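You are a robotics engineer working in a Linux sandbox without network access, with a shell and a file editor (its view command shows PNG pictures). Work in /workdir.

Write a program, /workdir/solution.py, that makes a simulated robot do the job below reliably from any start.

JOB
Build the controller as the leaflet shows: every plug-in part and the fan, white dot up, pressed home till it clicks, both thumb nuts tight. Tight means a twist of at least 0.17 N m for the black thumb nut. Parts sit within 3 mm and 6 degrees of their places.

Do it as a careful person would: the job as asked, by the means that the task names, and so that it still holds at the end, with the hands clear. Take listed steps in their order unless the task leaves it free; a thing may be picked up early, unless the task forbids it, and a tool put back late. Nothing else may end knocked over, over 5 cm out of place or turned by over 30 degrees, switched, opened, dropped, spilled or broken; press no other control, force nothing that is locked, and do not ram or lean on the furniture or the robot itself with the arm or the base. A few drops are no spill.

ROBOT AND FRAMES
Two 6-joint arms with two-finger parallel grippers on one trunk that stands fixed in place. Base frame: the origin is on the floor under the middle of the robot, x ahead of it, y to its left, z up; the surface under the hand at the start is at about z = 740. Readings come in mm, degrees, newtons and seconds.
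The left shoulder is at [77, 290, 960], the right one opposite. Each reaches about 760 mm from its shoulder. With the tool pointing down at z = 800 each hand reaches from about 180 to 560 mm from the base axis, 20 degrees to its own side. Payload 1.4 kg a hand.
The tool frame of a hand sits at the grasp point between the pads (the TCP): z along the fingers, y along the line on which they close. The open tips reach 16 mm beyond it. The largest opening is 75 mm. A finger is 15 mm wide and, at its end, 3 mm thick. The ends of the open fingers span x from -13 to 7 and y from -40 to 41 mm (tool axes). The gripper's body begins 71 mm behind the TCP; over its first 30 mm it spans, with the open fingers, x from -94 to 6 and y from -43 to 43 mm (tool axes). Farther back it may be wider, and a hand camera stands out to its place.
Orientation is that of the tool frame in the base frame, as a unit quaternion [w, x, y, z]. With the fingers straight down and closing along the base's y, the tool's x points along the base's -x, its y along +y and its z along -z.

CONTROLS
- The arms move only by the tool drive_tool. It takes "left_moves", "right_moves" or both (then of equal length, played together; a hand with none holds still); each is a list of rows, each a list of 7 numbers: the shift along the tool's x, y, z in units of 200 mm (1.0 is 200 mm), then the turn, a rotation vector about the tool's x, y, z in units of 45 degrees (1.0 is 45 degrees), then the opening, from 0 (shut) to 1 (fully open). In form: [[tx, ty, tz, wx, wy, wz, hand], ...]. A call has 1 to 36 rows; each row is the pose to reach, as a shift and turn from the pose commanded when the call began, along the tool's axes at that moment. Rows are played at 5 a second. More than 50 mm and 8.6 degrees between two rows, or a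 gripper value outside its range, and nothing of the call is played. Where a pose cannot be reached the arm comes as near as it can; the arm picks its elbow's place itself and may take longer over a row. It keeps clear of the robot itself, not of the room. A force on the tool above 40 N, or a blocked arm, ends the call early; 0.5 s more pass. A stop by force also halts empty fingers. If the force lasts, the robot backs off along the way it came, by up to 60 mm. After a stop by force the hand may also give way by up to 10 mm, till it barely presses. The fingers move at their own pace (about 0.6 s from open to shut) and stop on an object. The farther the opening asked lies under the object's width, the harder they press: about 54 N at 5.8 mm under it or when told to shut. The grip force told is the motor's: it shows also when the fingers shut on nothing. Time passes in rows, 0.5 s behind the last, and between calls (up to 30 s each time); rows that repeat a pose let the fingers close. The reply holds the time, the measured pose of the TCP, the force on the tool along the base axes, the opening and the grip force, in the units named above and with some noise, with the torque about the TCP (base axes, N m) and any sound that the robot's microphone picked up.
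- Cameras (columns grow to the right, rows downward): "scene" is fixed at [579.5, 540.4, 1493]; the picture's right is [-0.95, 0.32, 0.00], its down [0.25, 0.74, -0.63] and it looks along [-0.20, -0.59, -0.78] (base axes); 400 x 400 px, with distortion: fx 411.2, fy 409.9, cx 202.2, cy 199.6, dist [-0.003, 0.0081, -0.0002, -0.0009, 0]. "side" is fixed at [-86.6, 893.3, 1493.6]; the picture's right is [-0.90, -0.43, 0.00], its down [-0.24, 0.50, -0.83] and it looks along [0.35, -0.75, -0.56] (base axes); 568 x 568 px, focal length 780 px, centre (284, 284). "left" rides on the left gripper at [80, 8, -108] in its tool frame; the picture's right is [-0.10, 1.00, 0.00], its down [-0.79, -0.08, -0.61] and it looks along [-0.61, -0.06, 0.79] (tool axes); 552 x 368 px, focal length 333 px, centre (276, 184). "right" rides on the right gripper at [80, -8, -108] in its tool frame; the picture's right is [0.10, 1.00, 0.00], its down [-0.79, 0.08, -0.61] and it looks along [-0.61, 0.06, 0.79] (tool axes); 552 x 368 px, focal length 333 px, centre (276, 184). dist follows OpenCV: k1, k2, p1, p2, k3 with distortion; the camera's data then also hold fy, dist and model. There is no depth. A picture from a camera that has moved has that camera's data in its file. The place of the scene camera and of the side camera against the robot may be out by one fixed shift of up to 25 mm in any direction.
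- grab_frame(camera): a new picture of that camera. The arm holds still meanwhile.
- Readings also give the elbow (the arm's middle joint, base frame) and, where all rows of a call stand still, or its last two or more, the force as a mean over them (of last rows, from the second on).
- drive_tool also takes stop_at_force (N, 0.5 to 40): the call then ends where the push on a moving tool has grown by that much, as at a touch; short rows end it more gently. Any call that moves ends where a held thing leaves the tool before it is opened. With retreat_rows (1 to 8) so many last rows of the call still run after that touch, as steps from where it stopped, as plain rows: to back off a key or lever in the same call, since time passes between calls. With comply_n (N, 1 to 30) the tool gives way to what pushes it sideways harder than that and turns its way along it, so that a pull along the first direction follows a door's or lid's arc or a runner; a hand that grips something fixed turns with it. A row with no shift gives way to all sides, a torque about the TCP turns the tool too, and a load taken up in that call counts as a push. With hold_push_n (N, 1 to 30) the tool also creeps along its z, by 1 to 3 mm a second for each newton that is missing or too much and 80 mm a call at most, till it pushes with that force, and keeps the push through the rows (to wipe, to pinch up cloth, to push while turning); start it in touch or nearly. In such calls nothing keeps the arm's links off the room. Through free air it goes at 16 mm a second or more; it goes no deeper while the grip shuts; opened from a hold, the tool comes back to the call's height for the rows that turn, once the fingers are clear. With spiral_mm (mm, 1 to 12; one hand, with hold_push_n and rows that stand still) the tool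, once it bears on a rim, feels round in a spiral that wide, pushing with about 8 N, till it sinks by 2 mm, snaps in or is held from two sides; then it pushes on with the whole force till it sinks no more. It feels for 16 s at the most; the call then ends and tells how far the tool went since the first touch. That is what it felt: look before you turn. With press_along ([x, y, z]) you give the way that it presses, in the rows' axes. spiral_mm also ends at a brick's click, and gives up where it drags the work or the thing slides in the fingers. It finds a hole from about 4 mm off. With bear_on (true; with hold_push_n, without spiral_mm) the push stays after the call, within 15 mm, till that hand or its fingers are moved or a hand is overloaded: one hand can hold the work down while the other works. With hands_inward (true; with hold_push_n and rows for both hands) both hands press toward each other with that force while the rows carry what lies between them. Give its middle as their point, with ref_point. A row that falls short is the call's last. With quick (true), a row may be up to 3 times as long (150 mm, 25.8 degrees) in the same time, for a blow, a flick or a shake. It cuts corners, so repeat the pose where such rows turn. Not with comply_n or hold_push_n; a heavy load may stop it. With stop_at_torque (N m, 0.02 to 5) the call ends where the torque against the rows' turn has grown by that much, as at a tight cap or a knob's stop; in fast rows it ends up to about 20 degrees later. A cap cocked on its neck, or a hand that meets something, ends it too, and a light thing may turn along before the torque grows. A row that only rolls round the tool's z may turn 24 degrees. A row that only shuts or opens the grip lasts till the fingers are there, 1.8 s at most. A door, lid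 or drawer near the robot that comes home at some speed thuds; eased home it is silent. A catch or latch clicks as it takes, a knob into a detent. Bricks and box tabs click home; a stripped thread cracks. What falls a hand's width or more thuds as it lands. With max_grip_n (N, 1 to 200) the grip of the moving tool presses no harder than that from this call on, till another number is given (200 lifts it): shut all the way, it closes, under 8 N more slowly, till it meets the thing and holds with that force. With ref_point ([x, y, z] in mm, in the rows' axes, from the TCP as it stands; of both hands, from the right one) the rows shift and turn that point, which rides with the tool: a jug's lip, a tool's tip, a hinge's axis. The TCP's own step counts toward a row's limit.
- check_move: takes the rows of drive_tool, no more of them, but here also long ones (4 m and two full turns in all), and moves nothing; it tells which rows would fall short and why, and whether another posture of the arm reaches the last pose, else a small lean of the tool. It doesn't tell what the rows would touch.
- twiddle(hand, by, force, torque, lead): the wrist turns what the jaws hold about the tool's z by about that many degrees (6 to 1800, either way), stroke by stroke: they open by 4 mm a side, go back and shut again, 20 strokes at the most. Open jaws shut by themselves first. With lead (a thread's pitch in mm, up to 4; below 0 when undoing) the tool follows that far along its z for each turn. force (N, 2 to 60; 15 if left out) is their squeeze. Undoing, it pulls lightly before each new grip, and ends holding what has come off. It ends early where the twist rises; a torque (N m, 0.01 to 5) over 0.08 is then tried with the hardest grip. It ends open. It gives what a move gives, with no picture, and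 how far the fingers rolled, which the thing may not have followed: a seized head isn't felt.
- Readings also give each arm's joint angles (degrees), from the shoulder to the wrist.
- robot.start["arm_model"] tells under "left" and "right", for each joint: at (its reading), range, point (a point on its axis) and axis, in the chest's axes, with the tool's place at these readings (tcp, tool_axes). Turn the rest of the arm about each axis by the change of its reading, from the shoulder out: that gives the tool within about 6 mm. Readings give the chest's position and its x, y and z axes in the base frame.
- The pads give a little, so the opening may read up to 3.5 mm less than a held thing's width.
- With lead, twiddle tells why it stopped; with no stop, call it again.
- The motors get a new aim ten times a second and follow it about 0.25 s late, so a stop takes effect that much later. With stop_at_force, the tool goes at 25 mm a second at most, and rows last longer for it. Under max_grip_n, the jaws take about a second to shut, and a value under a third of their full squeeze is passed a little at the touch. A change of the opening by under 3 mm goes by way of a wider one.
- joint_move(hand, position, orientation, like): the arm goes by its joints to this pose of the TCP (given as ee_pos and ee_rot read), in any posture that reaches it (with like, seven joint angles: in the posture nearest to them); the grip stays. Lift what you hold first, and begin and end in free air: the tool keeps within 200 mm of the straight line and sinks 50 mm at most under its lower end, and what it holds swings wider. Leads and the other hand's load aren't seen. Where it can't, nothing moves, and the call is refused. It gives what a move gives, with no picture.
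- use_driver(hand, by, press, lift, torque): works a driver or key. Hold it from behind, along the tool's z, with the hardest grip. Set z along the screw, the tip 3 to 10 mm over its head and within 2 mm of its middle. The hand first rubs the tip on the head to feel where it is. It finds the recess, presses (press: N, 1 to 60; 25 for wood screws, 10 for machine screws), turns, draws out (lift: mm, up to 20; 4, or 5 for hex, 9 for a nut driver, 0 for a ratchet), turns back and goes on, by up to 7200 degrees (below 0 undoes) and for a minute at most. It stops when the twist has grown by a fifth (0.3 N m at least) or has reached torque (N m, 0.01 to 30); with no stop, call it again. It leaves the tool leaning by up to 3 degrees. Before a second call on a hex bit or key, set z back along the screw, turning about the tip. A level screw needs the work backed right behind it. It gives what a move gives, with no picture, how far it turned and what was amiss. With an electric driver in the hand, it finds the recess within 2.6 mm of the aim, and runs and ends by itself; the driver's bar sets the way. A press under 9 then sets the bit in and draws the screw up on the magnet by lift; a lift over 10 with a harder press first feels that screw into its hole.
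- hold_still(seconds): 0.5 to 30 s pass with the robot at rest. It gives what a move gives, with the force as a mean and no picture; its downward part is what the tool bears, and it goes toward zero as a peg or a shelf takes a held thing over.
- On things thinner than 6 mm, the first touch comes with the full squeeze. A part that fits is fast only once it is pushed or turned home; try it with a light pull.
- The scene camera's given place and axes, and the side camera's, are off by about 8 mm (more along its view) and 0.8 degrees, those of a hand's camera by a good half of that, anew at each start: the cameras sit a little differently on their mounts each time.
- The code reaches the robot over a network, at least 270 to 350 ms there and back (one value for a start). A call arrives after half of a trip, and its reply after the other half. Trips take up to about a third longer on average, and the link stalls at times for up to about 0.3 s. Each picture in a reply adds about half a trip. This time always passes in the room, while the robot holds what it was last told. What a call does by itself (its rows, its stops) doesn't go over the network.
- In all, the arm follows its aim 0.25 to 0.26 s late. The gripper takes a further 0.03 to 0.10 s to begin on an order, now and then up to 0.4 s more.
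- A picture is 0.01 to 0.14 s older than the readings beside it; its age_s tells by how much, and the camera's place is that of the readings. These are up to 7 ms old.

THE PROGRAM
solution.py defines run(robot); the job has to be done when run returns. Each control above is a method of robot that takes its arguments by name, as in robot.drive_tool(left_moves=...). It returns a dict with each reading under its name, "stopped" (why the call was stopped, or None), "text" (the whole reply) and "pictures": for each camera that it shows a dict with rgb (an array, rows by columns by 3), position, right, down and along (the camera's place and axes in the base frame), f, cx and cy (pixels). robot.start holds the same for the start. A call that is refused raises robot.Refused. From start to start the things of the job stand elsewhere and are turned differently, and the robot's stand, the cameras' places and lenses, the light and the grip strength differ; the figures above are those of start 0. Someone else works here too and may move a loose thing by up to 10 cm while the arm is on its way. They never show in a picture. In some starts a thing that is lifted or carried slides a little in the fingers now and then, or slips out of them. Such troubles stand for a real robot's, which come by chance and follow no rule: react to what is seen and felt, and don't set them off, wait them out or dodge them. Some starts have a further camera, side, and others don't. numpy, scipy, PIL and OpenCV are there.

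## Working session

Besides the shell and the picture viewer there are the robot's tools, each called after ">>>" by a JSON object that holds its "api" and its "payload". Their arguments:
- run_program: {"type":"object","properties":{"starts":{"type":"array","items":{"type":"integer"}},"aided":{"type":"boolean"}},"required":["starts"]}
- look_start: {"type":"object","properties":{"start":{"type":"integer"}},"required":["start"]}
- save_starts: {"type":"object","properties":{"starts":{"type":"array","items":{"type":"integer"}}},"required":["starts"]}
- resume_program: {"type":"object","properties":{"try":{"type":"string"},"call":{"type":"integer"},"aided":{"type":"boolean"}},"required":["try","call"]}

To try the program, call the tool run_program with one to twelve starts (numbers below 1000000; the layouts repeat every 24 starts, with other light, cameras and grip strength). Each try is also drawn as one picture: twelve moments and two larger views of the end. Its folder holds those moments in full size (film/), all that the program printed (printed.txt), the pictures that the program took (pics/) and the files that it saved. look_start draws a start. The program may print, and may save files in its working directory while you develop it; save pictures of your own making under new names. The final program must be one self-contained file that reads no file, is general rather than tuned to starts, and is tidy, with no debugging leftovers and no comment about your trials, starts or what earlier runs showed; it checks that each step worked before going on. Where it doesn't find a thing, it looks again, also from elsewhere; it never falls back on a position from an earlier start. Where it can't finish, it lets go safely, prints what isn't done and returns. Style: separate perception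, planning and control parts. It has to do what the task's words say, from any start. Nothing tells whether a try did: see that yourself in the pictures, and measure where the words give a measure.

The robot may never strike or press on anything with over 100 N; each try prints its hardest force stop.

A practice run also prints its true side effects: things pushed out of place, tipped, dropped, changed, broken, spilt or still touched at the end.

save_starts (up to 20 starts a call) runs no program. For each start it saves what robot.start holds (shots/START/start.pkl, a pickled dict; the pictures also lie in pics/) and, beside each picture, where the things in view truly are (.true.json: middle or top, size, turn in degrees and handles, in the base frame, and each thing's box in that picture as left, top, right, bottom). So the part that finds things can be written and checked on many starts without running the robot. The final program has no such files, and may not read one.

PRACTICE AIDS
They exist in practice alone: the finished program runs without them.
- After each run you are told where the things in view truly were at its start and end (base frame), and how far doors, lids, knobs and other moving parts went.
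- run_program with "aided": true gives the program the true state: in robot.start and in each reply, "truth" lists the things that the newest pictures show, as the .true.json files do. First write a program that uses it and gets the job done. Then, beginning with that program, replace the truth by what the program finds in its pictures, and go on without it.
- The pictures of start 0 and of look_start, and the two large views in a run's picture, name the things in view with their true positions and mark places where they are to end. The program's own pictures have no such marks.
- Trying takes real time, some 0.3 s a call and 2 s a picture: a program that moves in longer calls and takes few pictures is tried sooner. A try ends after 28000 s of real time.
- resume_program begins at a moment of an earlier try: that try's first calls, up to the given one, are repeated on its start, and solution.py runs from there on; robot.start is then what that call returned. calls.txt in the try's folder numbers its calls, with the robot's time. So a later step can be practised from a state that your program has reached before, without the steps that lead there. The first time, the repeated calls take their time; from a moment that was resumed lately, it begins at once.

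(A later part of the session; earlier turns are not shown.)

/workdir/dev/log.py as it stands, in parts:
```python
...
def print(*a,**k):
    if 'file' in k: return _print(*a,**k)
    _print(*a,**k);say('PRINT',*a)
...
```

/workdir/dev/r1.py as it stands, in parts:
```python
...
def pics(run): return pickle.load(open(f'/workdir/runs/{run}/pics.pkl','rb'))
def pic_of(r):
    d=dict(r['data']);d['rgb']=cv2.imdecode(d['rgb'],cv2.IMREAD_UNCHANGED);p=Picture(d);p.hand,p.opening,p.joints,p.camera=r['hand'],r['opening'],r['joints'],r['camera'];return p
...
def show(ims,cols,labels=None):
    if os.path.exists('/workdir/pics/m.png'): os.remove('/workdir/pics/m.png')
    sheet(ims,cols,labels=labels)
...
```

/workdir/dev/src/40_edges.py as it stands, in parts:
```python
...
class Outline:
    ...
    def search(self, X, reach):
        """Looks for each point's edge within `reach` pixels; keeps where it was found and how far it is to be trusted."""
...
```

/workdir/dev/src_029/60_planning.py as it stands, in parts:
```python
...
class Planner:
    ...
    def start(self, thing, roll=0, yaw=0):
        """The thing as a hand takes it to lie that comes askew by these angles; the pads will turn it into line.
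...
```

```bash
cd /workdir/dev/src; cat 55_finder.py; sed -n 60,135p 30_shapes.py
```

```text
# ======================================================================================================================
# Perception: finding the things
# ======================================================================================================================

class Sighting:
    """A pose at which pictures may show a thing. From a `merit` of 1 on they show it clearly."""

    def __init__(self, kind, T, merit):
        self.pose, self.middle, self.merit, self.clear = T, apply(T, kind.shape.middle), merit, merit >= 1


class Finder:
    """Finds things in pictures and enters them into the world."""

    STANDING = {'holders': MAT_THICKNESS, 'board': MAT_THICKNESS + REST_HEIGHT, 'base': MAT_THICKNESS, 'bridge': MAT_THICKNESS + REST_HEIGHT}
    FARTHEST = 790

    def __init__(self, world):
        self.world = world

    def single_views(self, pictures, kind, bottom, doubt):
        """Where single pictures show a large thing, the clearest first: (length of outline on edges, picture, pose seen from the camera)."""
        swept = [(score, picture, T) for picture in pictures
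                 for score, T in sweep(TopView([picture], 5), kind.shape, bottom, yaws=(0, 360 / len(kind.symmetries)))]
        found = []
        for _, picture, T in sorted(swept, key=lambda entry: -entry[0])[:7]:
            guesses = [inv(picture.camera) @ T @ pose(rz(turn)) for turn in range(0, 360 // len(kind.symmetries), 180)]
            fit = max((Fit(picture, kind.shape, X, doubt) for X in guesses), key=lambda fit: fit.support)
            if fit.good(0.55):
                found.append(((fit.support - 0.45) * fit.seen * fit.pose[2, 3] / picture.f, picture, fit.pose))
        return sorted(found, key=lambda entry: -entry[0])

    def set_up(self, pictures):
        """Finds the large things, and with them the errors of the arms."""
        world = self.world
        sightings = {name: self.single_views(pictures, KINDS[name], TABLE_TOP + height, spread(6, 6, 20, 4, 4, 4))
                     for name, height in self.STANDING.items()}
        for name, height in self.STANDING.items():
            thing, kind = world.one(name), KINDS[name]
            for _, picture, X in sightings[name]:
                world.note_move(picture.hand, picture.joints)
                T = world.camera(picture) @ X
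                if thing is None:
                    thing = Thing(kind, T)
                    world.put(thing, resting(kind.shape, rz(yaw_of(T)), *thing.middle[:2], TABLE_TOP + height),
                              spread(40, 40, 0.2 if name == 'holders' else 6, 0.15, 0.15, 8))
                turn = min(kind.symmetries, key=lambda turn: abs(wrap(yaw_of(T @ turn) - yaw_of(thing.pose))))
                world.measure(picture, thing, guess=X @ turn)
        if any(world.lacks(KINDS[name]) for name in self.STANDING):
            return False
        world.rests = [(thing.shape, thing.pose) for thing in world.of_kind('board') + world.of_kind('bridge')]
        for thing in world.things:
            bottom = thing.pose[2, 3] + thing.shape.low[2] - TABLE_TOP
            world.pin(thing, 2, min(np.array([0, MAT_THICKNESS, MAT_THICKNESS + REST_HEIGHT]) - bottom, key=abs), 0.25)
        for picture in pictures:
            world.observe(picture)
        return True

    def relocate(self, pictures, thing):
        """Finds a large thing anew. What is built together with it has moved along."""
        world, kind = self.world, thing.kind
        together = world.assembly() if thing in world.assembly() else []
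        bottom = thing.pose[2, 3] + kind.shape.low[2] if together else TABLE_TOP + MAT_THICKNESS + 4
        for _, picture, X in self.single_views(pictures, kind, bottom, spread(6, 6, 20, 6, 6, 4))[:1]:
            T = picture.camera @ X
            T = min(T @ kind.symmetries, key=lambda turned: abs(wrap(yaw_of(turned) - yaw_of(thing.pose))))
            move = flat(*T[:2, 3], thing.pose[2, 3], yaw_of(T)) @ inv(flat(*thing.pose[:3, 3], yaw_of(thing.pose)))
            for member in together:
                world.put(member, move @ member.pose, spread(3, 3, 0.3, 0.15, 0.15, 1.5))
            if not together:
                world.put(thing, T, spread(3, 3, 4, 2, 2, 1.5))
            return True
        return False

    def find_fixtures(self, pictures):
        """Enters the leaflet, the green cloth and the blue binder as obstacles."""
        view = TopView(pictures, 3)
        view.allowed = view.xy[..., 0] > self.world.one('holders').middle[0] + 100
        self.world.fixtures += [(STAND, T) for _, T in sweep(view, CARD, TABLE_TOP, yaws=(-30, 30))]
        for stuff, height, taper in ((GREEN, 40, 0.6), (BLUE, 330, 1.0)):
            patches = (view.mean([self.unexplained(picture, stuff) for picture in pictures], TABLE_TOP) > 0.4) & self.open_cells(view)
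            patches = cv2.morphologyEx(patches.astype(np.uint8), cv2.MORPH_OPEN, np.ones((7, 7)))
            patches = cv2.dilate(patches, np.ones((7, 7))) if stuff == BLUE else patches
            for contour in cv2.findContours(patches, cv2.RETR_EXTERNAL, cv2.CHAIN_APPROX_SIMPLE)[0]:
                if cv2.contourArea(contour) * view.cell ** 2 > 2600:
                    columns, rows = cv2.approxPolyDP(cv2.convexHull(contour), 1, True)[:, 0].T
                    foot = view.xy[rows, columns]
                    top = foot.mean(0) + taper * (foot - foot.mean(0))
                    solid = Solid([(*p, TABLE_TOP) for p in foot], [(*p, TABLE_TOP + height) for p in top], stuff)
                    self.world.fixtures.append((Shape([solid]), np.eye(4)))

    def open_cells(self, view):
        """The cells that no tall fixture stands on."""
        points = np.dstack([view.xy, np.full(view.xy.shape[:2], TABLE_TOP + 1)])
        return np.all([shape.distance(apply(inv(T), points)) > 0 for shape, T in self.world.fixtures if shape.high[2] - shape.low[2] > 45], 0)

    def unexplained(self, picture, stuff):
        """The picture's likeness to a stuff, but nowhere above 0 where a known thing accounts for it."""
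        alike = (BLACK, HOLE, GREY, METAL, MIRROR) if stuff == BLACK else (stuff,)
        solids = [(apply(thing.pose, solid.corners), solid.stuff) for thing in self.world.things if not thing.hand for solid in thing.shape.solids]
        known = np.zeros(picture.free.shape, np.uint8)
        for corners, own in sorted(solids, key=lambda solid: solid[0][:, 2].max()):
            picture.fill(known, apply(inv(picture.camera), corners), int(own in alike))
        return np.minimum(likeness(picture, stuff), 1 - cv2.dilate(known, np.ones((7, 7))))

    def polish(self, pictures, kind, T, level):
        """Fits a pose to the edges in several pictures. Returns it with the mean share of its outline that lies on edges."""
        upright = level and abs(T[2, 2]) > 0.99
        doubt = spread(2.5, 2.5, 2, *[1 if upright else 8] * 2, 0.01 if kind.round and upright else 8, frame=T)
        centred = adjoint(shift(*kind.shape.middle))
        doubt, sway, supports = centred @ doubt @ centred.T, spread(0.8, 0.8, 0.8, 0.3, 0.3, 0.3), []
        for picture in pictures + pictures[:1]:
            others = self.world.around(picture, picture.camera, Thing(kind, T), T)
            fit = Fit(picture, kind.shape, inv(picture.camera) @ T, doubt + sway, others)
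            supports.append((fit.support - 0.01 * fit.surprise, fit.seen + 1))
            if fit.good(0.35):
                gain = doubt @ np.linalg.inv(doubt + sway)
                T = T @ untwist(gain @ fit.twist)
                doubt = doubt - gain @ (doubt + sway - np.linalg.inv(np.linalg.inv(doubt + sway) + fit.information)) @ gain.T
        supports, weights = zip(*supports[1:])
        return T, np.average(supports, weights=weights)

    @staticmethod
    def dot_first(pictures, kind, T):
        """The pose of a dark thing with a pale dot on its top, turned over if the pictures show that dot on the other side."""
        turned, ring, votes = T @ about(rx(180), kind.shape.middle), np.array([rz(angle)[0] for angle in range(0, 360, 20)]), 0.0
        for picture, (P, sign) in itertools.product(pictures, ((T, 1), (turned, -1))):
            X = inv(picture.camera) @ P @ shift(z=kind.shape.high[2])
            inner, outer = (np.percentile(np.log(sample(picture.smooth, picture.project(apply(X, radius * ring))).mean(1) + 10), share)
                            for radius, share in ((4, 70), (14, 40)))
            votes += sign * max(-unit(X[:3, 3]) @ X[:3, 2] - 0.2, 0) * np.clip(inner - outer - 0.9, -0.9, 0.9)
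        return T if votes >= 0 else turned

    @staticmethod
    def closest(pictures, kind, point):
        """The three pictures that show a thing at the point best."""
        rated = []
        for picture in pictures:
            ring = apply(inv(picture.camera), point + 0.6 * kind.shape.radius * np.vstack([np.eye(3), -np.eye(3)]))
            shown = np.mean(picture.shows(picture.project(ring)))
            if ring[0, 2] > 60 and shown > 0.4:
                rated.append((ring[0, 2] / shown ** 2, picture))
        return [picture for _, picture in sorted(rated, key=lambda entry: entry[0])[:3]]

    def identify(self, pictures, kind, point, leaning):
        """The best sighting of a small thing near the point."""
        pictures, best = self.closest(pictures, kind, point), (-1, resting(kind.shape, np.eye(3), *point[:2], TABLE_TOP), 0)
        if pictures and kind.colour == IVORY:
            return max([Sighting(kind, *best[1:]), *self.tubes(TopView(pictures, 1.2, point[:2], (70, 70)), kind, 1, point)], key=lambda s: s.merit)
        stuffs = set(kind.shape.stuff) & {kind.colour, BLACK, WHITE}
        evidence = [{stuff: self.unexplained(picture, stuff) for stuff in stuffs} for picture in pictures]
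        grounds = self.world.ground(point[:2] + 0.7 * kind.shape.radius * np.array([[0, 0], [1, 0], [-1, 0], [0, 1], [0, -1]]))
        guesses = best_attitudes(pictures, evidence, kind, point, (grounds[0], grounds.min()), leaning) if pictures else ()
        for rank, (score, T, level) in enumerate(guesses):
            if best[2] > 1.3 and rank > 4:
                break
            T, support = self.polish(pictures, kind, self.dot_first(pictures, kind, T) if WHITE in stuffs else T, level)
            if not level and 0.3 < support < 0.65:
                T, support = self.polish(pictures, kind, T, level)
            worth = 0.7 * min(score, 0.9) + support + 0.03 * level * (1 + (T[2, 2] > 0.9))
            if worth > best[0]:
                best = worth, T, min(support / 0.48, 0.6 + 5 * score)
        return Sighting(kind, *best[1:])

    def tubes(self, view, kind, count, point=None):
        """Sightings of a pale tube, standing or lying, by its edges alone. A close fit earns faint edges some credit."""
        ground, found = self.world.ground(view.xy), []
        for other in self.world.of_kind(kind.name):
            view.allowed &= np.linalg.norm(view.xy - other.middle[:2], axis=2) > 12
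        if point is not None:
            view.allowed &= np.linalg.norm(view.xy - point[:2], axis=2) < 25
        for tilt, yaws, needed, credit in ((0, (0, 1), 0.27, 0.4), (90, (0, 180), 0.42, 0.2)):
            for score, T in sweep(view, kind.shape, ground, tilt, yaws, count):
                pictures = self.closest(view.pictures, kind, apply(T, kind.shape.middle))
                fitted, support = self.polish(pictures, kind, T, True) if pictures else (T, 0)
                found.append(Sighting(kind, fitted if support > 0.6 else T, max(score / needed, min(support / 0.77, score / needed + credit))))
        return found

    def spots(self, view, kind, count):
        """Places at which the pictures show the colour of a kind of thing."""
        height = self.world.ground(view.xy) + kind.shape.middle[2]
        colour = view.mean([np.maximum(self.unexplained(picture, kind.colour), 0) for picture in view.pictures], height)
        size = kind.shape.radius / view.cell
        disc = cv2.getStructuringElement(cv2.MORPH_ELLIPSE, (2 * round(0.7 * size) + 1,) * 2).astype(np.float32)
        inside, around = cv2.filter2D(colour, -1, disc / disc.sum()), cv2.GaussianBlur(colour, (0, 0), 1.3 * size)
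        score = cv2.GaussianBlur(inside, (0, 0), 0.2 * size) - 1.3 * around - 0.004
        return [np.r_[view.xy[cell], height[cell]] for cell in view.peaks(score, kind.shape.radius, count)]

    def sightings(self, pictures, kind, leaning=False):
        """Where the pictures may show small things of a kind that are not known yet, the clearest first."""
        view, count = TopView(pictures, 1.5 if kind.colour == IVORY else 2.5), kind.count - len(self.world.of_kind(kind.name)) + 2
        view.allowed = self.open_cells(view) & (view.xy[..., 0] < self.FARTHEST)
        if kind.colour == IVORY:
            found = self.tubes(view, kind, count)
        else:
            found = [self.identify(pictures, kind, point, leaning) for point in self.spots(view, kind, count)]
        found.sort(key=lambda sighting: -sighting.merit)
        return [s for k, s in enumerate(found) if all(np.linalg.norm(s.middle - other.middle) > 0.8 * kind.shape.radius for other in found[:k])]

    def could_lean(self, thing, T):
        """Whether a thing at T is close to the mat's edge or to anything else."""
        world, inside = self.world, self.world.inside_mat(apply(T, thing.shape.corners))
        others = [(shape, P) for shape, P in world.obstacles([thing]) + world.rests if shape is not MAT]
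        points = apply(T, thing.shape.points)
        return inside.min() < 12 and inside.max() > -12 or any(shape.distance(apply(inv(P), points)).min() < 6 for shape, P in others)

    def enter(self, thing, sighting, picture=None):
        """Puts a small thing into the world, and ties it to the camera if one has just seen it."""
        T, shape = sighting.pose, thing.shape
        upright = angle_between(T[:3, 2], UP) < (6.5 if self.could_lean(thing, T) else 25)
        if upright:
            T = pose(turn_onto(T[:3, 2], UP) @ T[:3, :3], T[:3, 3])
            T[:3, 3] += sighting.middle - apply(T, shape.middle)
            ground = float(self.world.ground(sighting.middle[:2]))
            T[2, 3] = ground if abs(T[2, 3] - ground) < 3.5 else T[2, 3]
        doubt = spread(2, 2, 0.5, 0.5, 0.5, 0.01 if thing.kind.round else 4) if upright else spread(2, 2, 1.5, 3, 3, 3, frame=T)
        self.world.put(thing, T, doubt)
        if picture:
            self.world.measure(picture, thing)
        return thing

    Each of `holds` names a block that the fingers may pinch: (axes to close along, x, y, length, width, bottom, top).
    Closing along the `weak_axis` gives a less steady hold."""

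    def __init__(self, name, solids, count=1, turns=1, holds=(), colour=None, weak_axis=None):
        self.name, self.shape, self.count, self.colour = name, Shape(solids), count, colour
        self.holds, self.weak_axis = holds, weak_axis
        self.symmetries = np.array([pose(rz(360 * k / turns)) for k in range(turns)])
        self.round = turns > 4
        self.large = self.shape.radius > 60


KINDS = {kind.name: kind for kind in (
    Kind('holders', holder_solids()),
    Kind('base', base_solids()),
    Kind('board', board_solids(), holds=[('xy', 10, 10, 26, 26, 0, 20)], weak_axis='y'),
    Kind('bridge', bridge_solids(), turns=2, weak_axis='x',
         holds=[('x', 0, 0, 46.5, 30, 0, FRAME_HEIGHT), ('y', 0, 0, 24, 50, -BRIDGE_THICKNESS, 0)]),
    Kind('processor', plug_in('processor', box(0, 0, 52, 22, PLUG_HEIGHT, 8.1, BLUE), box(6.5, 0, 30, 17.6, 8.1, 17.6, METAL),
                              box(-19.5, 0, 11.5, 11.5, 8.1, 17, METAL)),
         holds=[('y', 1, 0, 19, 17.6, 8.1, 17.6), ('y', 0, 0, 16, 22, PLUG_HEIGHT, 8.1), ('x', 0, 0, 52, 16, PLUG_HEIGHT, 8.1)], colour=BLUE),
    Kind('driver', plug_in('driver', box(0, 0, 16, 22, PLUG_HEIGHT, 8.1, PURPLE),
                           *[box(0, 4.2 * k, 13.7, 1.5, 8.1, 19.3, PURPLE) for k in range(-2, 3)]),
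         3, 2, [('xy', 0, 0, 13.7, 18.3, 8.1, 19.3), ('xy', 0, 0, 16, 22, PLUG_HEIGHT, 8.1), ('xy', 0, 0, 8, 16, 0, PLUG_HEIGHT)], PURPLE),
    Kind('fuse', plug_in('fuse', box(0, 0, 19, 6, PLUG_HEIGHT, 19.6, RED)), 1, 2, [('xy', 0, 0, 19, 6, PLUG_HEIGHT, 19.6)], RED),
    Kind('relay', plug_in('relay', box(0, 0, 19, 15.5, PLUG_HEIGHT, 22, YELLOW)), 1, 2, [('xy', 0, 0, 19, 15.5, PLUG_HEIGHT, 22)], YELLOW),
    Kind('terminal', plug_in('terminal', box(0, 0, 16, 12.3, PLUG_HEIGHT, 21.6, ORANGE)),
         2, 2, [('xy', 0, 0, 16, 12.3, PLUG_HEIGHT, 21.6)], ORANGE),
    Kind('spacer', [rod(0, 0, 14, 0, SPACER_LENGTH, IVORY, 20), *bore(7, SPACER_LENGTH)],
         2, 24, [('y', 0, 0, 2, 14, 20, SPACER_LENGTH)], IVORY),
    Kind('nut', [rod(0, 0, 24.9, 4, NUT_HEIGHT, BLACK, 12, 15), rod(0, 0, 14, 0, 4, BLACK, 12, 15), *bore(6.4, NUT_HEIGHT)],
         2, 24, [('y', 0, 0, 4, 23.7, 4, NUT_HEIGHT)], BLACK),
    Kind('fan', [box(0, 0, 39.4, 39.4, 0, 19.5, BLACK), dot(0, 0, 16.8, 19.5, WHITE)], 1, 4, [('y', 0, 0, 24, 39.6, 0, 19.5)], BLACK))}

# The mat with its two pegs, in the frame of the holders.
MAT = Shape([box(236, -36, 638, 278, -MAT_THICKNESS, 0, OTHER)] + [rod(x, -127, 6, 0, 13, OTHER, 6) for x in (-35, 25)])

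# The leaflet's card and the room that it takes with its stand; x points away from its printed face.
CARD, STAND = (Shape([Solid(*[[(x, y, z) for x, z in ((0, 0), (139.4, 262.2), (back, bottom))] for y in (-210, 210)], WHITE)])
               for back, bottom in ((139, 259), (190, 0)))
# The trunk, the slab that carries both arms, and the shoulders, in the base frame.
TRUNK = Shape([box(50, 0, 242, 290, TABLE_TOP, 815, BLACK), box(50, 0, 225, 900, 815, 910, BLACK)]
              + [rod(*SHOULDER[hand][:2], 122, 900, 1036, BLACK) for hand in HANDS])
# The room that is left round a loose spacer, which is hard to see and easy to tip.
SPACER_BERTH = Shape([rod(0, 0, 28, 0, SPACER_LENGTH + 5, IVORY, 12)])

# Sections through a finger, from its tip: z, x from and to, y from and to (counted from half the opening).
FINGER = ((16, -4.5, 6.5, 0.15, 2.8), (-11.2, -28.1, 7.2, 0.5, 7.4), (-47, -74, 8.2, 1.7, 21.8), (-53, -96, 8.2, 1.7, 25),
          (-67, -98, 8.2, 1.7, 25))
GRIPPER_FRONT = Shape([box(-60, 0, 80, 300, -90, -41, BLACK)])
# The gripper's body, the wrist, and the camera with its bracket.
HAND_BODY = Shape([box(-44, 0, 104, 100, -101, -60, BLACK), rod(-44, 0, 70, -200, -101, BLACK, 8), box(30, 0, 80, 24, -128, -116, BLACK),
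                   Solid(*[[(91, y, -99.5), (106, y, -118.5), (84, y, -136), (69, y, -116.5)] for y in (-23, 23)], BLACK)])


def finger_solids(opening, play=0.0, sections=FINGER):
    """Both fingers, with the room that they sweep when each opens by `play` more."""
    solids = []
    for s in (1, -1):
        rings = [[(x, s * (opening / 2 + y), z) for x, y in ((x0, y0), (x1, y0), (x1, y1 + play), (x0, y1 + play))]
                 for z, x0, x1, y0, y1 in sections]
        solids += [Solid(a, b, BLACK) for a, b in zip(rings, rings[1:])]
    return solids


@functools.lru_cache(None)
def finger_shape(opening, play=0.0):
    return Shape(finger_solids(opening, play))


@functools.lru_cache(None)
def hand_shape(opening, play=0.0):
    return Shape(finger_solids(opening, play) + HAND_BODY.solids)
```

```bash
cd /workdir/dev/src; sed -n 1,350p 60_planning.py
```

```text
# ======================================================================================================================
# Planning
# ======================================================================================================================

HOVER = 40.0
FINGER_PLAY = 4.0
# Hands on their way keep above this, for things that may have been put down unseen.
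LOW_AIR = Shape([box(500, 0, 700, 1200, TABLE_TOP, TABLE_TOP + 30, OTHER)])


class Step:
    """A thing is to sit at `seat` in its parent's frame. It meets the posts or its socket when it is `rim` above that.

    If it seems to be more than `play` too high, it has caught on something, such as the shoulder of a post."""

    def __init__(self, name, parent, seat, play=4.0):
        self.kind, self.parent, self.seat, self.play = KINDS[name], parent, shift(*seat), play
        self.on_posts, self.screwed = parent == 'base' and name != 'fan', name == 'nut'
        self.rim = POST_TOP - seat[2] - self.kind.shape.low[2] if self.on_posts else SOCKET_HEIGHT - 1

    def goal(self, world):
        return world.frame(self.parent) @ self.seat

    def is_met(self, world, thing):
        """Whether the thing is seen in its place. The more often it has been put there, the more the pictures may be off."""
        off, corners = inv(self.goal(world)) @ thing.pose, thing.shape.corners
        rise = np.abs(apply(off, corners) - corners)[:, 2].max()
        return np.linalg.norm(off[:2, 3]) < 2.8 and rise < self.play + 0.5 * max(len(thing.failures) - 1, 0)


BOARD_LEVEL = STANDOFF + BOARD_THICKNESS
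BRIDGE_LEVEL = BOARD_LEVEL + SPACER_LENGTH + BRIDGE_THICKNESS
LEAFLET = [Step('board', 'base', (0, 0, BOARD_LEVEL)),
           *[Step(name, 'board', (x, y, 1)) for name, x, y in SOCKETS],
           *[Step('spacer', 'base', (x, y, BOARD_LEVEL)) for x, y in POSTS],
           Step('bridge', 'base', (0, POSTS[0][1], BRIDGE_LEVEL), play=2.2),
           *[Step('nut', 'base', (x, y, BRIDGE_LEVEL)) for x, y in POSTS],
           Step('fan', 'base', (0, POSTS[0][1], BRIDGE_LEVEL + 1))]


def clearance(shape, poses, obstacles, enough=15.0):
    """How far a shape at each of the poses stays from the table and the obstacles, as far as that is under `enough`."""
    corners, backward = apply_each(poses, shape.corners), np.linalg.inv(poses)
    least = np.minimum(corners[..., 2].min(1) - TABLE_TOP, enough)
    for other, T in obstacles:
        near = shape.distance(apply_each(backward, apply(T, [other.middle])))[:, 0] < other.radius + enough
        near &= least > -5
        if near.any():
            points = apply(T, other.points)
            least[near] = np.minimum(least[near], other.distance(apply(inv(T), corners[near])).min(1))
            for solid, own in zip(shape.solids, np.split(corners[near], shape.first_corner[1:], 1)):
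                inside = ((points > own.min((0, 1)) - enough) & (points < own.max((0, 1)) + enough)).all(1)
                if inside.any():
                    planes = (np.array(solid.planes) * [1, 1, 1, -1] @ backward[near]).astype(np.float32)
                    gaps = planes[..., :3] @ points[inside].T.astype(np.float32) + planes[..., 3:]
                    least[near] = np.minimum(least[near], gaps.max(1).min(1))
    return least


def hand_room(opening, play, tools, obstacles):
    """The clearance of the fingers, or less if the body is close to anything: so far from the aim, places are less certain."""
    return np.minimum(clearance(finger_shape(opening, play), tools, obstacles, 6), (clearance(HAND_BODY, tools, obstacles, 13) - 4) / 1.5)


def raised(tools, height):
    """Tool poses drawn back upward, in the plane of the fingers."""
    closing = tools[..., :3, 1]
    above = tools.copy()
    above[..., :3, 3] += unit(UP - closing * closing[..., 2:]) * height
    return above


def tools_round(target, point, pitches, rolls):
    """Tool poses of all headings and many leans that bring a point of the tool to the target."""
    turns = [rz(yaw) @ rx(roll) @ ry(pitch) @ DOWN for yaw in range(-180, 180, 20) for pitch in pitches for roll in rolls]
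    return np.array([pose(R, target - R @ point) for R in turns])


class Grasps:
    """The ways to pinch a kind of thing: the tool's `poses` in the thing's frame, the `widths`, and how poor each is.

    Grasps with the same rotation form a group, for which its leader stands in rough reckonings."""

    def __init__(self, kind):
        found = []
        for axes, x, y, length, width, bottom, top in kind.holds:
            middle, size = np.array([x, y, (bottom + top) / 2]), np.array([length, width, top - bottom])
            for axis, sign in itertools.product(axes, (1, -1) if len(kind.symmetries) == 1 else (1,)):
                found += [(T, width, flaw + 0.7 * (axis == kind.weak_axis))
                          for T, width, flaw in self.round_block(kind.shape, middle, size, sign * np.eye(3)['xy'.index(axis)])]
        self.poses, self.widths, self.flaws = (np.array(column) for column in zip(*sorted(found, key=lambda grasp: grasp[2])))
        rotations = np.round(self.poses[:, :3, :3].reshape(-1, 9) * 100).astype(int)
        _, self.leaders, self.groups = np.unique(rotations, axis=0, return_index=True, return_inverse=True)

    @staticmethod
    def round_block(shape, middle, size, closing):
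        width, face_size = abs(closing @ size), size * (1 - np.abs(closing))
        cells = (np.arange(24) + 0.5) / 24 - 0.5
        face = middle + np.array([[u, u, v] for u in cells for v in cells]) * face_size
        cell_area = face_size[:2].sum() * face_size[2] / len(face)
        poses, flaws = [], []
        for pitch in range(-180, 180, 5):
            R = np.array([np.cross(closing, -UP), closing, -UP]).T @ ry(pitch)
            x, _, z = (face @ R).T
            for depth, aside in itertools.product((4.5, 7, 10, 14), (0, -3, 3)):
                behind = z.min() + depth - z
                across = x - x[behind > 0].mean() - aside
                padded = (behind > 1) & (across < 5.5) & (across > -3.5 - 0.85 * behind)
                if padded.sum() * cell_area > 7:
                    poses.append(pose(R, R @ [x[behind > 0].mean() + aside, middle @ closing, z.min() + depth - 16]))
                    lever = np.linalg.norm((face[padded].mean(0) - middle)[:2])
                    flaws.append(3 / np.sqrt(padded.sum() * cell_area / 4) + 0.015 * lever ** 2 + 0.01 * aside ** 2)
        fingers = hand_shape(width + 0.6)

        def free(tools):
            return np.minimum(fingers.distance(apply_each(np.linalg.inv(tools), shape.points)).min(1),
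                              shape.distance(apply_each(tools, fingers.corners)).min(1)) > 0.2

        flaws = flaws + 0.4 * ~free(np.array(poses) @ shift(z=3))
        return [(T, width, flaw) for T, flaw, ok in zip(poses, flaws, free(np.array(poses))) if ok]


grasps_of = functools.lru_cache(None)(Grasps)


@functools.lru_cache(64)
def above_ground(kind, up):
    """Which grasps, under each symmetry, come from above when `up` (in the thing's frame) points upward."""
    grasps, up = grasps_of(kind), np.array(up)
    ups = np.einsum('j,sgjk->sgk', up, (kind.symmetries[:, None] @ grasps.poses)[..., :3, :])
    lowest = (ups[..., :3] @ hand_shape(16).corners.T).min(-1) + ups[..., 3] - (kind.shape.corners @ up).min()
    return (ups[..., 2] < -0.4) & (np.abs(ups[..., 1]) < 0.75), lowest > 0.5


class Stop:
    """A pose at which a thing is taken up or set down, with the cost of doing so by each hand with each grasp.

    The costs are rough until it is checked. If the thing truly lies `askew` to the pose, the fingers need more `play`."""

    def __init__(self, world, thing, T, rise=HOVER, askew=0.0):
        self.world, self.thing, self.pose, self.rise, self.checked = world, thing, T, rise, False
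        self.grasps, self.askew, self.play = grasps_of(thing.kind), askew, FINGER_PLAY + round(askew / 8)
        self.upright = T[2, 2] > (0 if thing.kind.large else 0.997) and not askew
        self.usable, clear = above_ground(thing.kind, tuple(T[2, :3].round(3)))
        rough = self.posture_costs(self.tools(self.grasps.leaders))[..., self.grasps.groups.ravel()]
        self.costs = np.where(self.usable & clear, rough, np.inf)

    def tools(self, which=slice(None)):
        return (self.pose @ self.thing.kind.symmetries)[:, None] @ self.grasps.poses[which]

    def posture_costs(self, tools):
        strains = [np.maximum(strain(arm.joints_for(tools)), strain(arm.joints_for(raised(tools, self.rise)))) for arm in self.world.arms.values()]
        return (1.5 * np.array(strains) + 2 * (1 + tools[..., 2, 2])).astype(np.float32)

    def check(self):
        """Reckons each grasp, with the cost of coming close to the things around, and of being like one that has failed."""
        tools, obstacles = self.tools(), self.world.obstacles([self.thing])
        self.costs[:], self.checked = np.inf, True
        self.costs[:, self.usable] = self.posture_costs(tools[self.usable])
        for width in np.unique(self.grasps.widths):
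            which = np.isfinite(self.costs).any(0) & (self.grasps.widths == width)
            if which.any():
                room = hand_room(width, self.play, tools[which], obstacles)
                self.costs[:, which] += np.where(room > -2.5, 3 * np.exp(-room / 1.5), np.inf)
        for hand, tool in self.thing.failures:
            alike = (tools[..., :3, :3] * tool[:3, :3]).sum((-1, -2)) > 1 + 2 * np.cos(20 * RAD)
            self.costs[HANDS.index(hand)] += 1.5 * (alike & (np.linalg.norm(tools[..., :3, 3] - tool[:3, 3], axis=-1) < 30))
        return self

    def best(self):
        return self.costs.min(1) + self.askew / 6

    def turn(self, k, grasp):
        """The thing's own symmetry under which this hand has this grasp best."""
        return self.thing.kind.symmetries[self.costs[k, :, grasp].argmin()]


class Transfer:
    """One carry: the tool takes the thing at thing.pose @ approach and brings it to target @ leave @ grasp.

    `take` and `leave` are the thing's own symmetries under which the grasp is meant. `risk` is the cost of taking it."""

    def __init__(self, start, end, k, grasp, final):
        self.thing, self.hand, self.final, self.target = start.thing, HANDS[k], final, end.pose
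        self.grasp, self.width = start.grasps.poses[grasp], start.grasps.widths[grasp]
        self.opening, self.widest = self.width + 2 * start.play, self.width + (2 if final else 3.5) + start.askew / 4
        self.take, self.leave = start.turn(k, grasp), end.turn(k, grasp)
        self.approach = inv(self.thing.pose) @ start.pose @ self.take @ self.grasp
        self.risk = start.best()[k, grasp] + start.grasps.flaws[grasp]


class Planner:
    REGRASP_COST = 3.0

    def __init__(self, world):
        self.world = world

    def transfer(self, thing, step):
        """The first carry on the cheapest way to the step's goal, which may lead over free spots; None if there is no way.

        The last carry sets out from an upright thing, so that its tilt in the fingers is known."""
        end = Stop(self.world, thing, step.goal(self.world), step.rim + 18).check()
        flaws, start = end.grasps.flaws.astype(np.float32), self.start(thing)
        finishing = end.best() + flaws + (self.screwing_costs(end) if step.screwed else 0)
        direct = start.best() + flaws + finishing + (0 if start.upright else np.inf)
        if direct.min() > self.REGRASP_COST + 2.5:
            askew = [] if thing.kind.large else list(itertools.product((0, 16, -16, 30, -30), repeat=2))[1:]
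            starts = [start] + [self.start(thing, roll, yaw) for roll, yaw in askew]
            taking = np.array([start.best() for start in starts])
            cost, stop, k, grasp = self.detour(self.way_stations(thing), taking.min(0) + flaws, finishing, flaws)
            if cost < direct.min():
                return Transfer(starts[taking[:, k, grasp].argmin()], stop, k, grasp, False)
        return Transfer(start, end, *np.unravel_index(direct.argmin(), direct.shape), True) if np.isfinite(direct.min()) else None

    def start(self, thing, roll=0, yaw=0):
        """The thing as a hand takes it to lie that comes askew by these angles; the pads will turn it into line.

        One that rests roughly on a side is taken to lie flat on it, for setting it down anew would not make it flatter."""
        frames = (thing.pose @ thing.kind.symmetries)[:, :3, :3]
        side = max([*frames[:, :, 0], *-frames[:, :, 0], *frames[:, :, 1], *-frames[:, :, 1], -frames[0, :, 2]], key=lambda normal: normal[2])
        R = rot(roll * unit(thing.middle * [1, 1, 0]) + yaw * UP) @ (turn_onto(side, UP) if angle_between(side, UP) < 20 else np.eye(3))
        return Stop(self.world, thing, about(R, thing.middle) @ thing.pose, askew=np.linalg.norm(rotvec(R))).check()

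    @staticmethod
    def screwing_costs(end):
        """A nut is best held straight and by its middle, and by the hand that can turn it farthest."""
        poses, roll = end.grasps.poses, np.isfinite(end.costs).mean(1)
        lean = np.arccos(np.clip(-poses[:, 2, 2], -1, 1)) / RAD
        centred = np.linalg.norm(poses[:, :2, 3] + 11 * poses[:, :2, 2], axis=1) < 2
        return np.where(centred & (lean < 21) & (roll > 0.2), 12 * (0.63 - roll) + np.sqrt(lean) / 2, np.inf)

    def detour(self, stops, taking, finishing, flaws):
        """The cheapest way over one to four of the stops: its cost, and the stop, hand and grasp of its first carry."""
        costs = np.array([stop.best() for stop in stops], np.float32).reshape((-1,) + taking.shape)
        as_last = np.array([0 if stop.upright else np.inf for stop in stops], np.float32)
        while stops:
            onward, rests = [finishing], []
            for penalty in (as_last, 0, 0, 0):
                rests.append((costs + (flaws + onward[-1])).min((1, 2)) + self.REGRASP_COST + penalty)
                onward.append((costs + rests[-1][:, None, None]).min(0))
            totals = [(taking + cost).min() for cost in onward[1:]]
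            if not np.isfinite(min(totals)):
                break
            way, here = [], taking
            for level in range(int(np.argmin(totals)), -1, -1):
                k, grasp = np.unravel_index((here + onward[level + 1]).argmin(), here.shape)
                index = (costs[:, k, grasp] + rests[level]).argmin()
                way.append((index, k, grasp))
                here = costs[index] + flaws
            unchecked = {index for index, _, _ in way if not stops[index].checked}
            if not unchecked:
                return (min(totals), stops[way[0][0]], *way[0][1:])
            for index in unchecked:
                costs[index] = stops[index].check().best()
        return np.inf, None, None, None

    def way_stations(self, thing):
        """Ways to set a thing down for a new grip: upright, and also on its side or its head if it lies so or worse."""
        kind = thing.kind
        yaws = np.arange(0, 360 / len(kind.symmetries), 30)
        turns = [rz(yaw) for yaw in yaws]
        if thing.pose[2, 2] < 0.7:
            sides = [rx(90)] if len(kind.symmetries) > 2 else [rx(90), rx(-90) if len(kind.symmetries) == 1 else ry(90)]
            turns += [rz(yaw) @ side for side in sides for yaw in range(0, 360, 45)]
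        if thing.pose[2, 2] < -0.7:
            turns += [rz(yaw) @ rx(180) for yaw in yaws]
        return [Stop(self.world, thing, resting(thing.shape, R, *spot)) for spot in self.free_spots(thing) for R in turns]

    def free_spots(self, thing, count=8):
        """Spots (x, y, ground) in easy reach, some way apart, with room around them."""
        world, radius = self.world, thing.shape.radius
        grid = np.array(list(itertools.product(range(330, 570, 10), range(-400, 401, 10))))
        spots = np.c_[grid, world.ground(grid)]
        room = np.where(np.abs(world.inside_mat(spots)) > 0.8 * radius + 4, radius + 40, 0)
        for shape, T in world.obstacles([thing]) + world.rests:
            for solid in shape.solids:
                corners = apply(T, solid.corners)
                if corners[:, 2].max() > TABLE_TOP + MAT_THICKNESS + 2:
                    outline = cv2.convexHull(corners[:, :2].astype(np.float32))
                    room = np.minimum(room, [-cv2.pointPolygonTest(outline, spot, True) for spot in grid.tolist()])
        far = np.sort([np.linalg.norm(grid - SHOULDER[hand][:2], axis=1) for hand in HANDS], 0)
        merit = np.where(room > radius + 8, room - 0.06 * np.maximum(far[1] - 480, 0) - 0.2 * np.maximum(far[0] - 450, 0), -np.inf)
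        chosen = []
        while len(chosen) < count and np.isfinite(merit.max()):
            chosen.append(spots[merit.argmax()])
            merit[np.linalg.norm(spots - chosen[-1], axis=1) < 80] = -np.inf
        return chosen

    def viewpoint(self, target, distance, earlier, prefer):
        """A hand and tool pose that show the target above the fingertips, from another side than the `earlier` cameras."""
        obstacles, choices = self.world.obstacles(), []
        for hand, arm in self.world.arms.items():
            ray = arm.eye[:3, :3] @ unit([0, -0.27, 1])
            tools = tools_round(target, arm.eye[:3, 3] + distance * ray, range(-50, 31, 10), (-20, 0, 20))
            sight = tools[:, :3, :3] @ ray
            cost = strain(arm.joints_for(tools)) + ((np.arccos(-sight[:, 2]) / RAD - 28) / 22) ** 2 + 0.5 * (hand != prefer)
            for camera in earlier:
                cost += 2 * np.exp(-(np.arccos(np.clip(sight @ unit(target - camera[:3, 3]), -1, 1)) / RAD / 28) ** 2)
            some = np.flatnonzero(np.isfinite(cost))
            if len(some):
                room = clearance(hand_shape(FULL_OPENING / 2, FULL_OPENING / 4), tools[some], obstacles + [(LOW_AIR, np.eye(4))], 25)
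                line = target - sight[some, None] * np.arange(20, distance, 4)[:, None]
                hidden = np.min([shape.distance(apply(inv(T), line)).min(1) for shape, T in obstacles], 0) < 5
                choices += [(cost[k] + 1.5 * h + 3 * (r < 24), hand, tools[k]) for k, r, h in zip(some, room, hidden) if r > 12]
        if not choices and distance < 350:
            return self.viewpoint(target, distance + 40, earlier, prefer)
        return min(choices, key=lambda choice: choice[0])[1:] if choices else (None, None)

    def drag(self, thing):
        """For a small thing that is hard to take: a hand, its pose with the fingertips on the thing, and a move to a better place."""
        world, obstacles, lying = self.world, self.world.obstacles([thing]), self.start(thing).pose
        corners, shares = apply(thing.pose, thing.shape.corners), np.linspace(0, 1, 5)[:, None]
        top = np.r_[corners[corners[:, 2] > corners[:, 2].max() - 2, :2].mean(0), corners[:, 2].max()]

        def is_free(move):
            path = np.array([shift(*point + 3 * UP) for point in shares[1:] * move]) @ thing.pose
            return clearance(thing.shape, path, obstacles, 2).min() > 1 and world.ground((top + 1.4 * move)[:2]) > corners[:, 2].min() - 4

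        def cost_after(move):
            stop = Stop(world, thing, shift(*move) @ lying).check()
            reach = min(np.linalg.norm(top + move - shoulder) for shoulder in SHOULDER.values())
            return min((stop.best() + stop.grasps.flaws).min(), 20) + abs(reach - 450) / 20

        moves = filter(is_free, (length * rz(heading)[0] for heading in range(0, 360, 20) for length in (18, 28, 40)))
        best, move = min(((cost_after(move), move) for move in moves), key=lambda entry: entry[0], default=(np.inf, None))
        if best > cost_after(np.zeros(3)) - 0.8:
            return None
        tools, choices = tools_round(top, [1, 0, 16], range(-70, 21, 10), range(-60, 61, 10)), []
        tools[:, 2, 3] += top[2] - apply_each(tools, finger_shape(0).corners)[..., 2].min(1)
        for hand, arm in world.arms.items():
            ends = np.array([raised(tools, HOVER), tools, shift(*move) @ tools])
            cost = strain(arm.joints_for(ends)).max(0) + 2 * (1 + tools[:, 2, 2])
            some = np.flatnonzero(np.isfinite(cost))
            if len(some):
                room = np.min([hand_room(0, 0, end[some], obstacles) for end in ends[1:]], 0)
                choices += [(cost[k] + 3 * np.exp(-r / 3), hand, tools[k]) for k, r in zip(some, room) if r > 1]
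        return (*min(choices, key=lambda choice: choice[0])[1:], move) if choices else None

    def suits(self, hand, thing, T, width, room=-3.5):
        """Whether the hand can bring the thing to T as it holds it now."""
        tools = (T @ inv(thing.grip))[None]
        clear = hand_room(round(width), FINGER_PLAY, tools, self.world.obstacles())[0] > room
        return clear and np.isfinite(strain(self.world.arms[hand].joints_for(tools))[0])

    def landing(self, hand, thing, T, tool, width):
        """The pose nearest to T at which the hand can set the thing down as it holds it now; at worst it is turned like `tool`."""
        middle, ground = apply(T, thing.shape.middle), apply(T, thing.shape.corners)[:, 2].min()
        poses = [resting(thing.shape, blend(T, tool @ thing.grip, share)[:3, :3], *middle[:2], ground) for share in np.linspace(0, 1, 5)]
        return next((P for P in poses if self.suits(hand, thing, P, width, -0.5)), poses[-1])
```

```bash
cd /workdir/runs; for s in 104 105; do awk '/== fan/{c++} c>=1' 030_start$s/log.txt | cut -c1-200; done; python3 - <<'E'
import glob,re,collections
for f in sorted(glob.glob('/workdir/runs/030_start*/log.txt'),key=lambda f:int(re.search(r'start(\d+)',f)[1])):
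    step=None;n=collections.OrderedDict();k=0;tilts=[]
    for l in open(f):
        if l.startswith('== '): step=l.split()[1];k+=1;n[(k,step)]=0
        if 'push4' in l or 'push25' in l: n[(k,step)]+=1
        m=re.search(r'left at.* t\d+/(\d+)',l)
        if m and int(m[1])>=2: tilts.append((step,int(m[1])))
    print(f[-16:-8],' '.join(f'{s[:3]}{v}' for (k,s),v in n.items())[:150],tilts)
E
sed -n 20,58p /workdir/dev/src/30_shapes.py
```

```text
== fan c754 t1609 cpu218
   look#143 c757 r  
   look#144 c759 r bas63 boa69 
   identify fan [ 528. -319.  759.] -> [ 529. -318.  761.] merit 1.59 tilt 1
  enter fan [ 528. -316.  759.] m1.59  [err [ 0.4 -7.7  0.2] y-1 t0/0]
  pick c759 right final=True w39.6 at[ 525. -316.  776.] lean10 q[-1. 53. 74. 43. 89. -4.] grasp[-3.   0.  26.7] open8 risk0.8
   look#145 c761 r fan88 
   close w38.8
   shut w38.8 off [-0.1  0.6 -0.7]  [err [ 0.1 -8.3  0.4] y-1 t0/0]
   look#146 c774 r *fan78 bri61 boa64 bas0 hol91  [err [ 4.  -9.2  0.1] y-2 t0/0]
   look#147 c778 r *fan74 bri73/10 boa70 bas0 hol92  [err [ 4.3 -9.2 -0.1] y-1 t0/0]
   look#148 c780 r *fan78 bri69 boa68 bas0 hol92  [err [ 3.5 -9.   0. ] y-1 t0/0]
    push25 c783 [4.4 0.8 0.3] y-0.4 F[0 5 6] Tz0.09 w38.8  [0.4, 2.7, -3.7]
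    push30 c784 [ 4.7 -1.6 -8.1] y-0.3 F[-2  2 28] Tz0.01 w38.8  heard: snap
   look#149 c790 r bri79 boa55 bas0 hol94 fan88 
   left at [-0.2  0.3  1.8 -0.1 -0.  -0.1] True  [err [ 3.2 -9.1  0.3] y-1 t0/0]
PRINT The controller is built.
END c791 t1683 cpu223
== fan c699 t1441 cpu100
   look#107 c701 r  
   look#108 c703 r  
   identify fan [ 452. -215.  758.] -> [ 452. -215.  758.] merit 1.93 tilt 1
  enter fan [ 452. -215.  759.] m1.93  [err [ -2.8 -12.8  -0.1] y-2 t0/0]
  pick c703 right final=True w39.6 at[ 451. -214.  775.] lean5 q[11. 43. 93. 39. 95. 54.] grasp[-1.5  0.  26. ] open8 risk0.7
   look#109 c705 r fan97 
   close w39.0
   shut w39.0 off [ 0.5 -1.1 -1.5]  [err [ -2.8 -12.9  -0.1] y-2 t1/0]
   look#110 c716 r *fan72 bri57 bas98 boa81 hol93/13  [err [ 3.6 -8.9 -1.2] y-3 t0/0]
    push25 c719 [ 0.7 -0.6 -1.8] y0.1 F[-2  0 10] Tz0.04 w39.0  [0.5, 0.0, -0.4] heard: snap
   look#111 c724 r bri62 boa77 bas93 hol97 fan85 
   left at [ 0.5 -0.   0.7  0.1 -0.5  0.8] True  [err [ 2.9 -9.7 -0.8] y-2 t1/0]
PRINT The controller is built.
END c725 t1502 cpu104
_start96 boa5 pro1 dri1 dri1 dri1 fus1 rel1 ter1 ter1 spa4 spa5 bri7 nut5 nut1 fan1 []
_start97 boa5 pro1 dri1 dri1 dri1 fus1 rel1 ter1 ter0 ter1 spa5 spa4 bri0 bri8 nut0 nut1 nut1 nut1 fan1 [('processor', 2), ('driver', 5)]
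_start98 boa6 pro0 pro0 pro1 pro1 dri2 dri1 dri1 fus1 rel1 ter1 ter1 spa28 spa4 bri1 nut2 nut1 fan1 [('driver', 4), ('driver', 2), ('fuse', 4), ('relay', 3), ('terminal', 2)]
_start99 boa0 boa2 pro1 pro1 dri1 dri1 dri1 fus1 rel1 ter2 ter1 ter1 spa6 spa2 bri7 nut1 nut1 fan1 [('driver', 2), ('driver', 2), ('terminal', 4)]
start100 boa3 pro1 dri1 dri1 dri1 fus1 rel1 ter1 ter1 spa2 spa16 bri5 nut1 nut1 fan1 [('relay', 2)]
start101 boa3 pro1 dri1 dri1 dri1 fus1 rel1 ter1 ter1 spa6 spa2 bri8 nut2 nut4 fan1 [('fuse', 2)]
start102 boa2 pro1 pro1 dri1 dri1 dri0 dri0 dri1 fus1 rel1 ter2 ter1 ter1 spa2 spa14 bri15 nut1 nut1 nut3 fan1 [('driver', 2), ('terminal', 2)]
start103 boa7 pro1 dri1 dri1 dri1 fus1 rel1 ter1 ter1 spa9 spa11 bri7 nut1 nut13 nut25 nut12 nut4 nut25 nut25 nut25 nut25 nut25 nut25 nut25 nut25 nut20 [('fuse', 2)]
start104 boa6 pro1 pro1 dri1 dri1 dri0 dri1 dri1 dri1 dri1 fus1 fus1 rel1 ter1 ter1 spa10 spa3 bri2 nut5 nut1 nut5 fan1 []
start105 boa2 pro1 pro1 dri1 dri1 dri1 fus1 rel1 rel1 ter1 ter1 spa6 spa25 bri1 nut0 nut1 nut1 fan1 [('driver', 2), ('driver', 3), ('relay', 2)]
start106 boa3 pro2 dri1 dri1 dri1 fus1 rel0 rel1 rel2 ter1 ter1 ter1 ter1 spa18 spa3 bri2 nut1 nut1 fan1 []
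start107 boa5 pro1 pro2 dri1 dri1 dri1 fus1 rel1 ter1 ter0 ter1 ter1 spa14 spa7 bri7 nut2 nut23 nut0 nut21 nut25 nut12 nut0 nut42 nut7 nut25 nut26 nut30 nut30  [('processor', 2)]
    return rod(x, y, diameter, z, z + 0.02 * facing, stuff, 12 if diameter < 12 else 24)


def board_solids():
    solids = [box(0, 0, 203.5, 111.6, -BOARD_THICKNESS, 0, GREEN), box(10, 10, 26, 26, 0, 20, MIRROR)]
    for kind, x, y in SOCKETS:
        solids += walls(x, y, PLUGS[kind][0] + 5.45, PLUGS[kind][1] + 5.45, 2.2, 0, SOCKET_HEIGHT, BLACK, 0.75)
    return solids + [dot(x, y, 6.9, 0, HOLE) for x, y in POSTS]


def base_solids():
    solids = [box(0, 0, 216, 126, -BASE_THICKNESS, 0, GREY), box(0, -60.25, 216.05, 5.95, -4.5, 0.8, YELLOW)]
    solids += [rod(x, y, 7.8, 0, STANDOFF, METAL, 6, 30) for x in (-88.2, 0, 88.2) for y in (-47.2, 47.2)]
    solids += [rod(x, y, 11.6, 0, STANDOFF, METAL, 6, 30) for x, y in POSTS]
    return solids + [rod(x, y, 5.9, STANDOFF, POST_TOP - 1, METAL, 12) for x, y in POSTS]


def bridge_solids():
    solids = [box(0, 0, 204, 50, -BRIDGE_THICKNESS, 0, WHITE), dot(0, 0, 33.8, 0, OTHER)]
    return solids + [dot(x, 0, 7, 0, HOLE) for x, _ in POSTS] + walls(0, 0, 46.5, 46.5, 2.8, 0, FRAME_HEIGHT, WHITE, 0.8)


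def holder_solids():
    """The empty holders that are fixed on the mat."""
    places = [('fuse', -50, -60), ('terminal', 0, -60), ('terminal', 50, -60), ('driver', -50, 0), ('driver', 0, 0),
              ('driver', 50, 0), ('processor', -20, 55), ('relay', 55, 55)]
    return [wall for kind, x, y in places
            for wall in walls(x, y, PLUGS[kind][0] + 17.5, PLUGS[kind][1] + 17.5, 8.25, 0, 6, BLACK, 0.75)]


def plug_in(kind, *solids):
    return [box(0, 0, *PLUGS[kind], 0, PLUG_HEIGHT, BLACK), *solids]


def bore(diameter, length):
    return [dot(0, 0, diameter, length, HOLE), dot(0, 0, diameter, 0, HOLE, -1)]


class Kind:
```

```bash
cd /workdir/dev; cat > t1.py <<'E'
from r1 import *
import glob
ims=[]
for run in sorted(glob.glob('/workdir/runs/0[23][0469]_start*')):
    run=os.path.basename(run)
    try: P=pics(run)
    except Exception: continue
    T=P[-1]['truth'] or []
    f=[x for x in T if 'black fan' in x['name']];b=[x for x in T if 'bridge' in x['name']]
    if f and f[0]['centre'][2]>800: print(run,f[0]['centre'][2],f[0]['foot_top_z'],f[0]['tilt'],b and b[0]['foot_top_z'],f[0].get('size'))
    if run in('030_start104','030_start105','030_start106','030_start100'): ims.append(cv2.resize(pic_of(P[-1]).rgb.astype(np.uint8)[:300,126:426],None,fx=1.5,fy=1.5))
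show(ims,4)
E
timeout 200 python3 t1.py
```

```text
020_start0 825.0 [815.0, 835.0] 0 [811.0, 820.0] [40.0, 40.0, 20.0]
024_start60 825.0 [815.0, 835.0] 0 [811.0, 820.0] [40.0, 40.0, 20.0]
024_start61 825.0 [815.0, 835.0] 0 [811.0, 820.0] [40.0, 40.0, 20.0]
024_start63 825.0 [815.0, 835.0] 0 [811.0, 820.0] [40.0, 40.0, 20.0]
024_start64 825.0 [815.0, 835.0] 0 [811.0, 820.0] [40.0, 40.0, 20.0]
024_start65 825.0 [815.0, 835.0] 0 [811.0, 820.0] [40.0, 40.0, 20.0]
024_start66 825.0 [815.0, 835.0] 0 [811.0, 820.0] [40.0, 40.0, 20.0]
024_start68 825.0 [815.0, 835.0] 0 [811.0, 820.0] [40.0, 40.0, 20.0]
024_start69 825.0 [815.0, 835.0] 0 [811.0, 820.0] [40.0, 40.0, 20.0]
024_start70 825.0 [815.0, 835.0] 0 [811.0, 820.0] [40.0, 40.0, 20.0]
024_start71 825.0 [815.0, 835.0] 0 [811.0, 820.0] [40.0, 40.0, 20.0]
026_start72 825.0 [815.0, 835.0] 0 [811.0, 820.0] [40.0, 40.0, 20.0]
026_start73 825.0 [815.0, 835.0] 0 [811.0, 820.0] [40.0, 40.0, 20.0]
026_start74 825.0 [815.0, 835.0] 0 [811.0, 820.0] [40.0, 40.0, 20.0]
026_start76 825.0 [815.0, 835.0] 0 [811.0, 820.0] [40.0, 40.0, 20.0]
026_start77 825.0 [815.0, 835.0] 0 [811.0, 820.0] [40.0, 40.0, 20.0]
026_start78 825.0 [815.0, 835.0] 0 [811.0, 820.0] [40.0, 40.0, 20.0]
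026_start79 825.0 [815.0, 835.0] 0 [811.0, 820.0] [40.0, 40.0, 20.0]
026_start81 824.0 [813.0, 835.0] 2 [808.0, 821.0] [40.0, 40.0, 20.0]
026_start82 825.0 [815.0, 835.0] 0 [811.0, 820.0] [40.0, 40.0, 20.0]
029_start84 825.0 [815.0, 835.0] 0 [811.0, 820.0] [40.0, 40.0, 20.0]
029_start85 825.0 [815.0, 835.0] 0 [811.0, 820.0] [40.0, 40.0, 20.0]
029_start86 825.0 [815.0, 835.0] 0 [811.0, 820.0] [40.0, 40.0, 20.0]
029_start87 825.0 [815.0, 835.0] 0 [811.0, 820.0] [40.0, 40.0, 20.0]
029_start88 825.0 [815.0, 835.0] 0 [811.0, 820.0] [40.0, 40.0, 20.0]
029_start89 825.0 [815.0, 835.0] 0 [811.0, 820.0] [40.0, 40.0, 20.0]
029_start90 825.0 [815.0, 835.0] 0 [811.0, 820.0] [40.0, 40.0, 20.0]
029_start91 825.0 [815.0, 835.0] 0 [811.0, 820.0] [40.0, 40.0, 20.0]
029_start92 825.0 [815.0, 835.0] 0 [811.0, 820.0] [40.0, 40.0, 20.0]
029_start93 825.0 [815.0, 835.0] 0 [811.0, 820.0] [40.0, 40.0, 20.0]
029_start94 825.0 [815.0, 835.0] 0 [811.0, 820.0] [40.0, 40.0, 20.0]
029_start95 825.0 [815.0, 835.0] 0 [811.0, 820.0] [40.0, 40.0, 20.0]
030_start100 825.0 [815.0, 835.0] 0 [811.0, 820.0] [40.0, 40.0, 20.0]
030_start101 825.0 [815.0, 835.0] 0 [811.0, 820.0] [40.0, 40.0, 20.0]
030_start102 825.0 [815.0, 835.0] 0 [811.0, 820.0] [40.0, 40.0, 20.0]
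030_start104 827.0 [817.0, 837.0] 0 [811.0, 820.0] [40.0, 40.0, 20.0]
030_start105 827.0 [816.0, 837.0] 0 [811.0, 820.0] [40.0, 40.0, 20.0]
030_start106 825.0 [815.0, 835.0] 0 [811.0, 820.0] [40.0, 40.0, 20.0]
030_start96 825.0 [815.0, 835.0] 0 [811.0, 820.0] [40.0, 40.0, 20.0]
030_start97 825.0 [815.0, 835.0] 0 [811.0, 820.0] [40.0, 40.0, 20.0]
030_start98 825.0 [815.0, 835.0] 0 [811.0, 820.0] [40.0, 40.0, 20.0]
030_start99 825.0 [815.0, 835.0] 0 [811.0, 820.0] [40.0, 40.0, 20.0]
```

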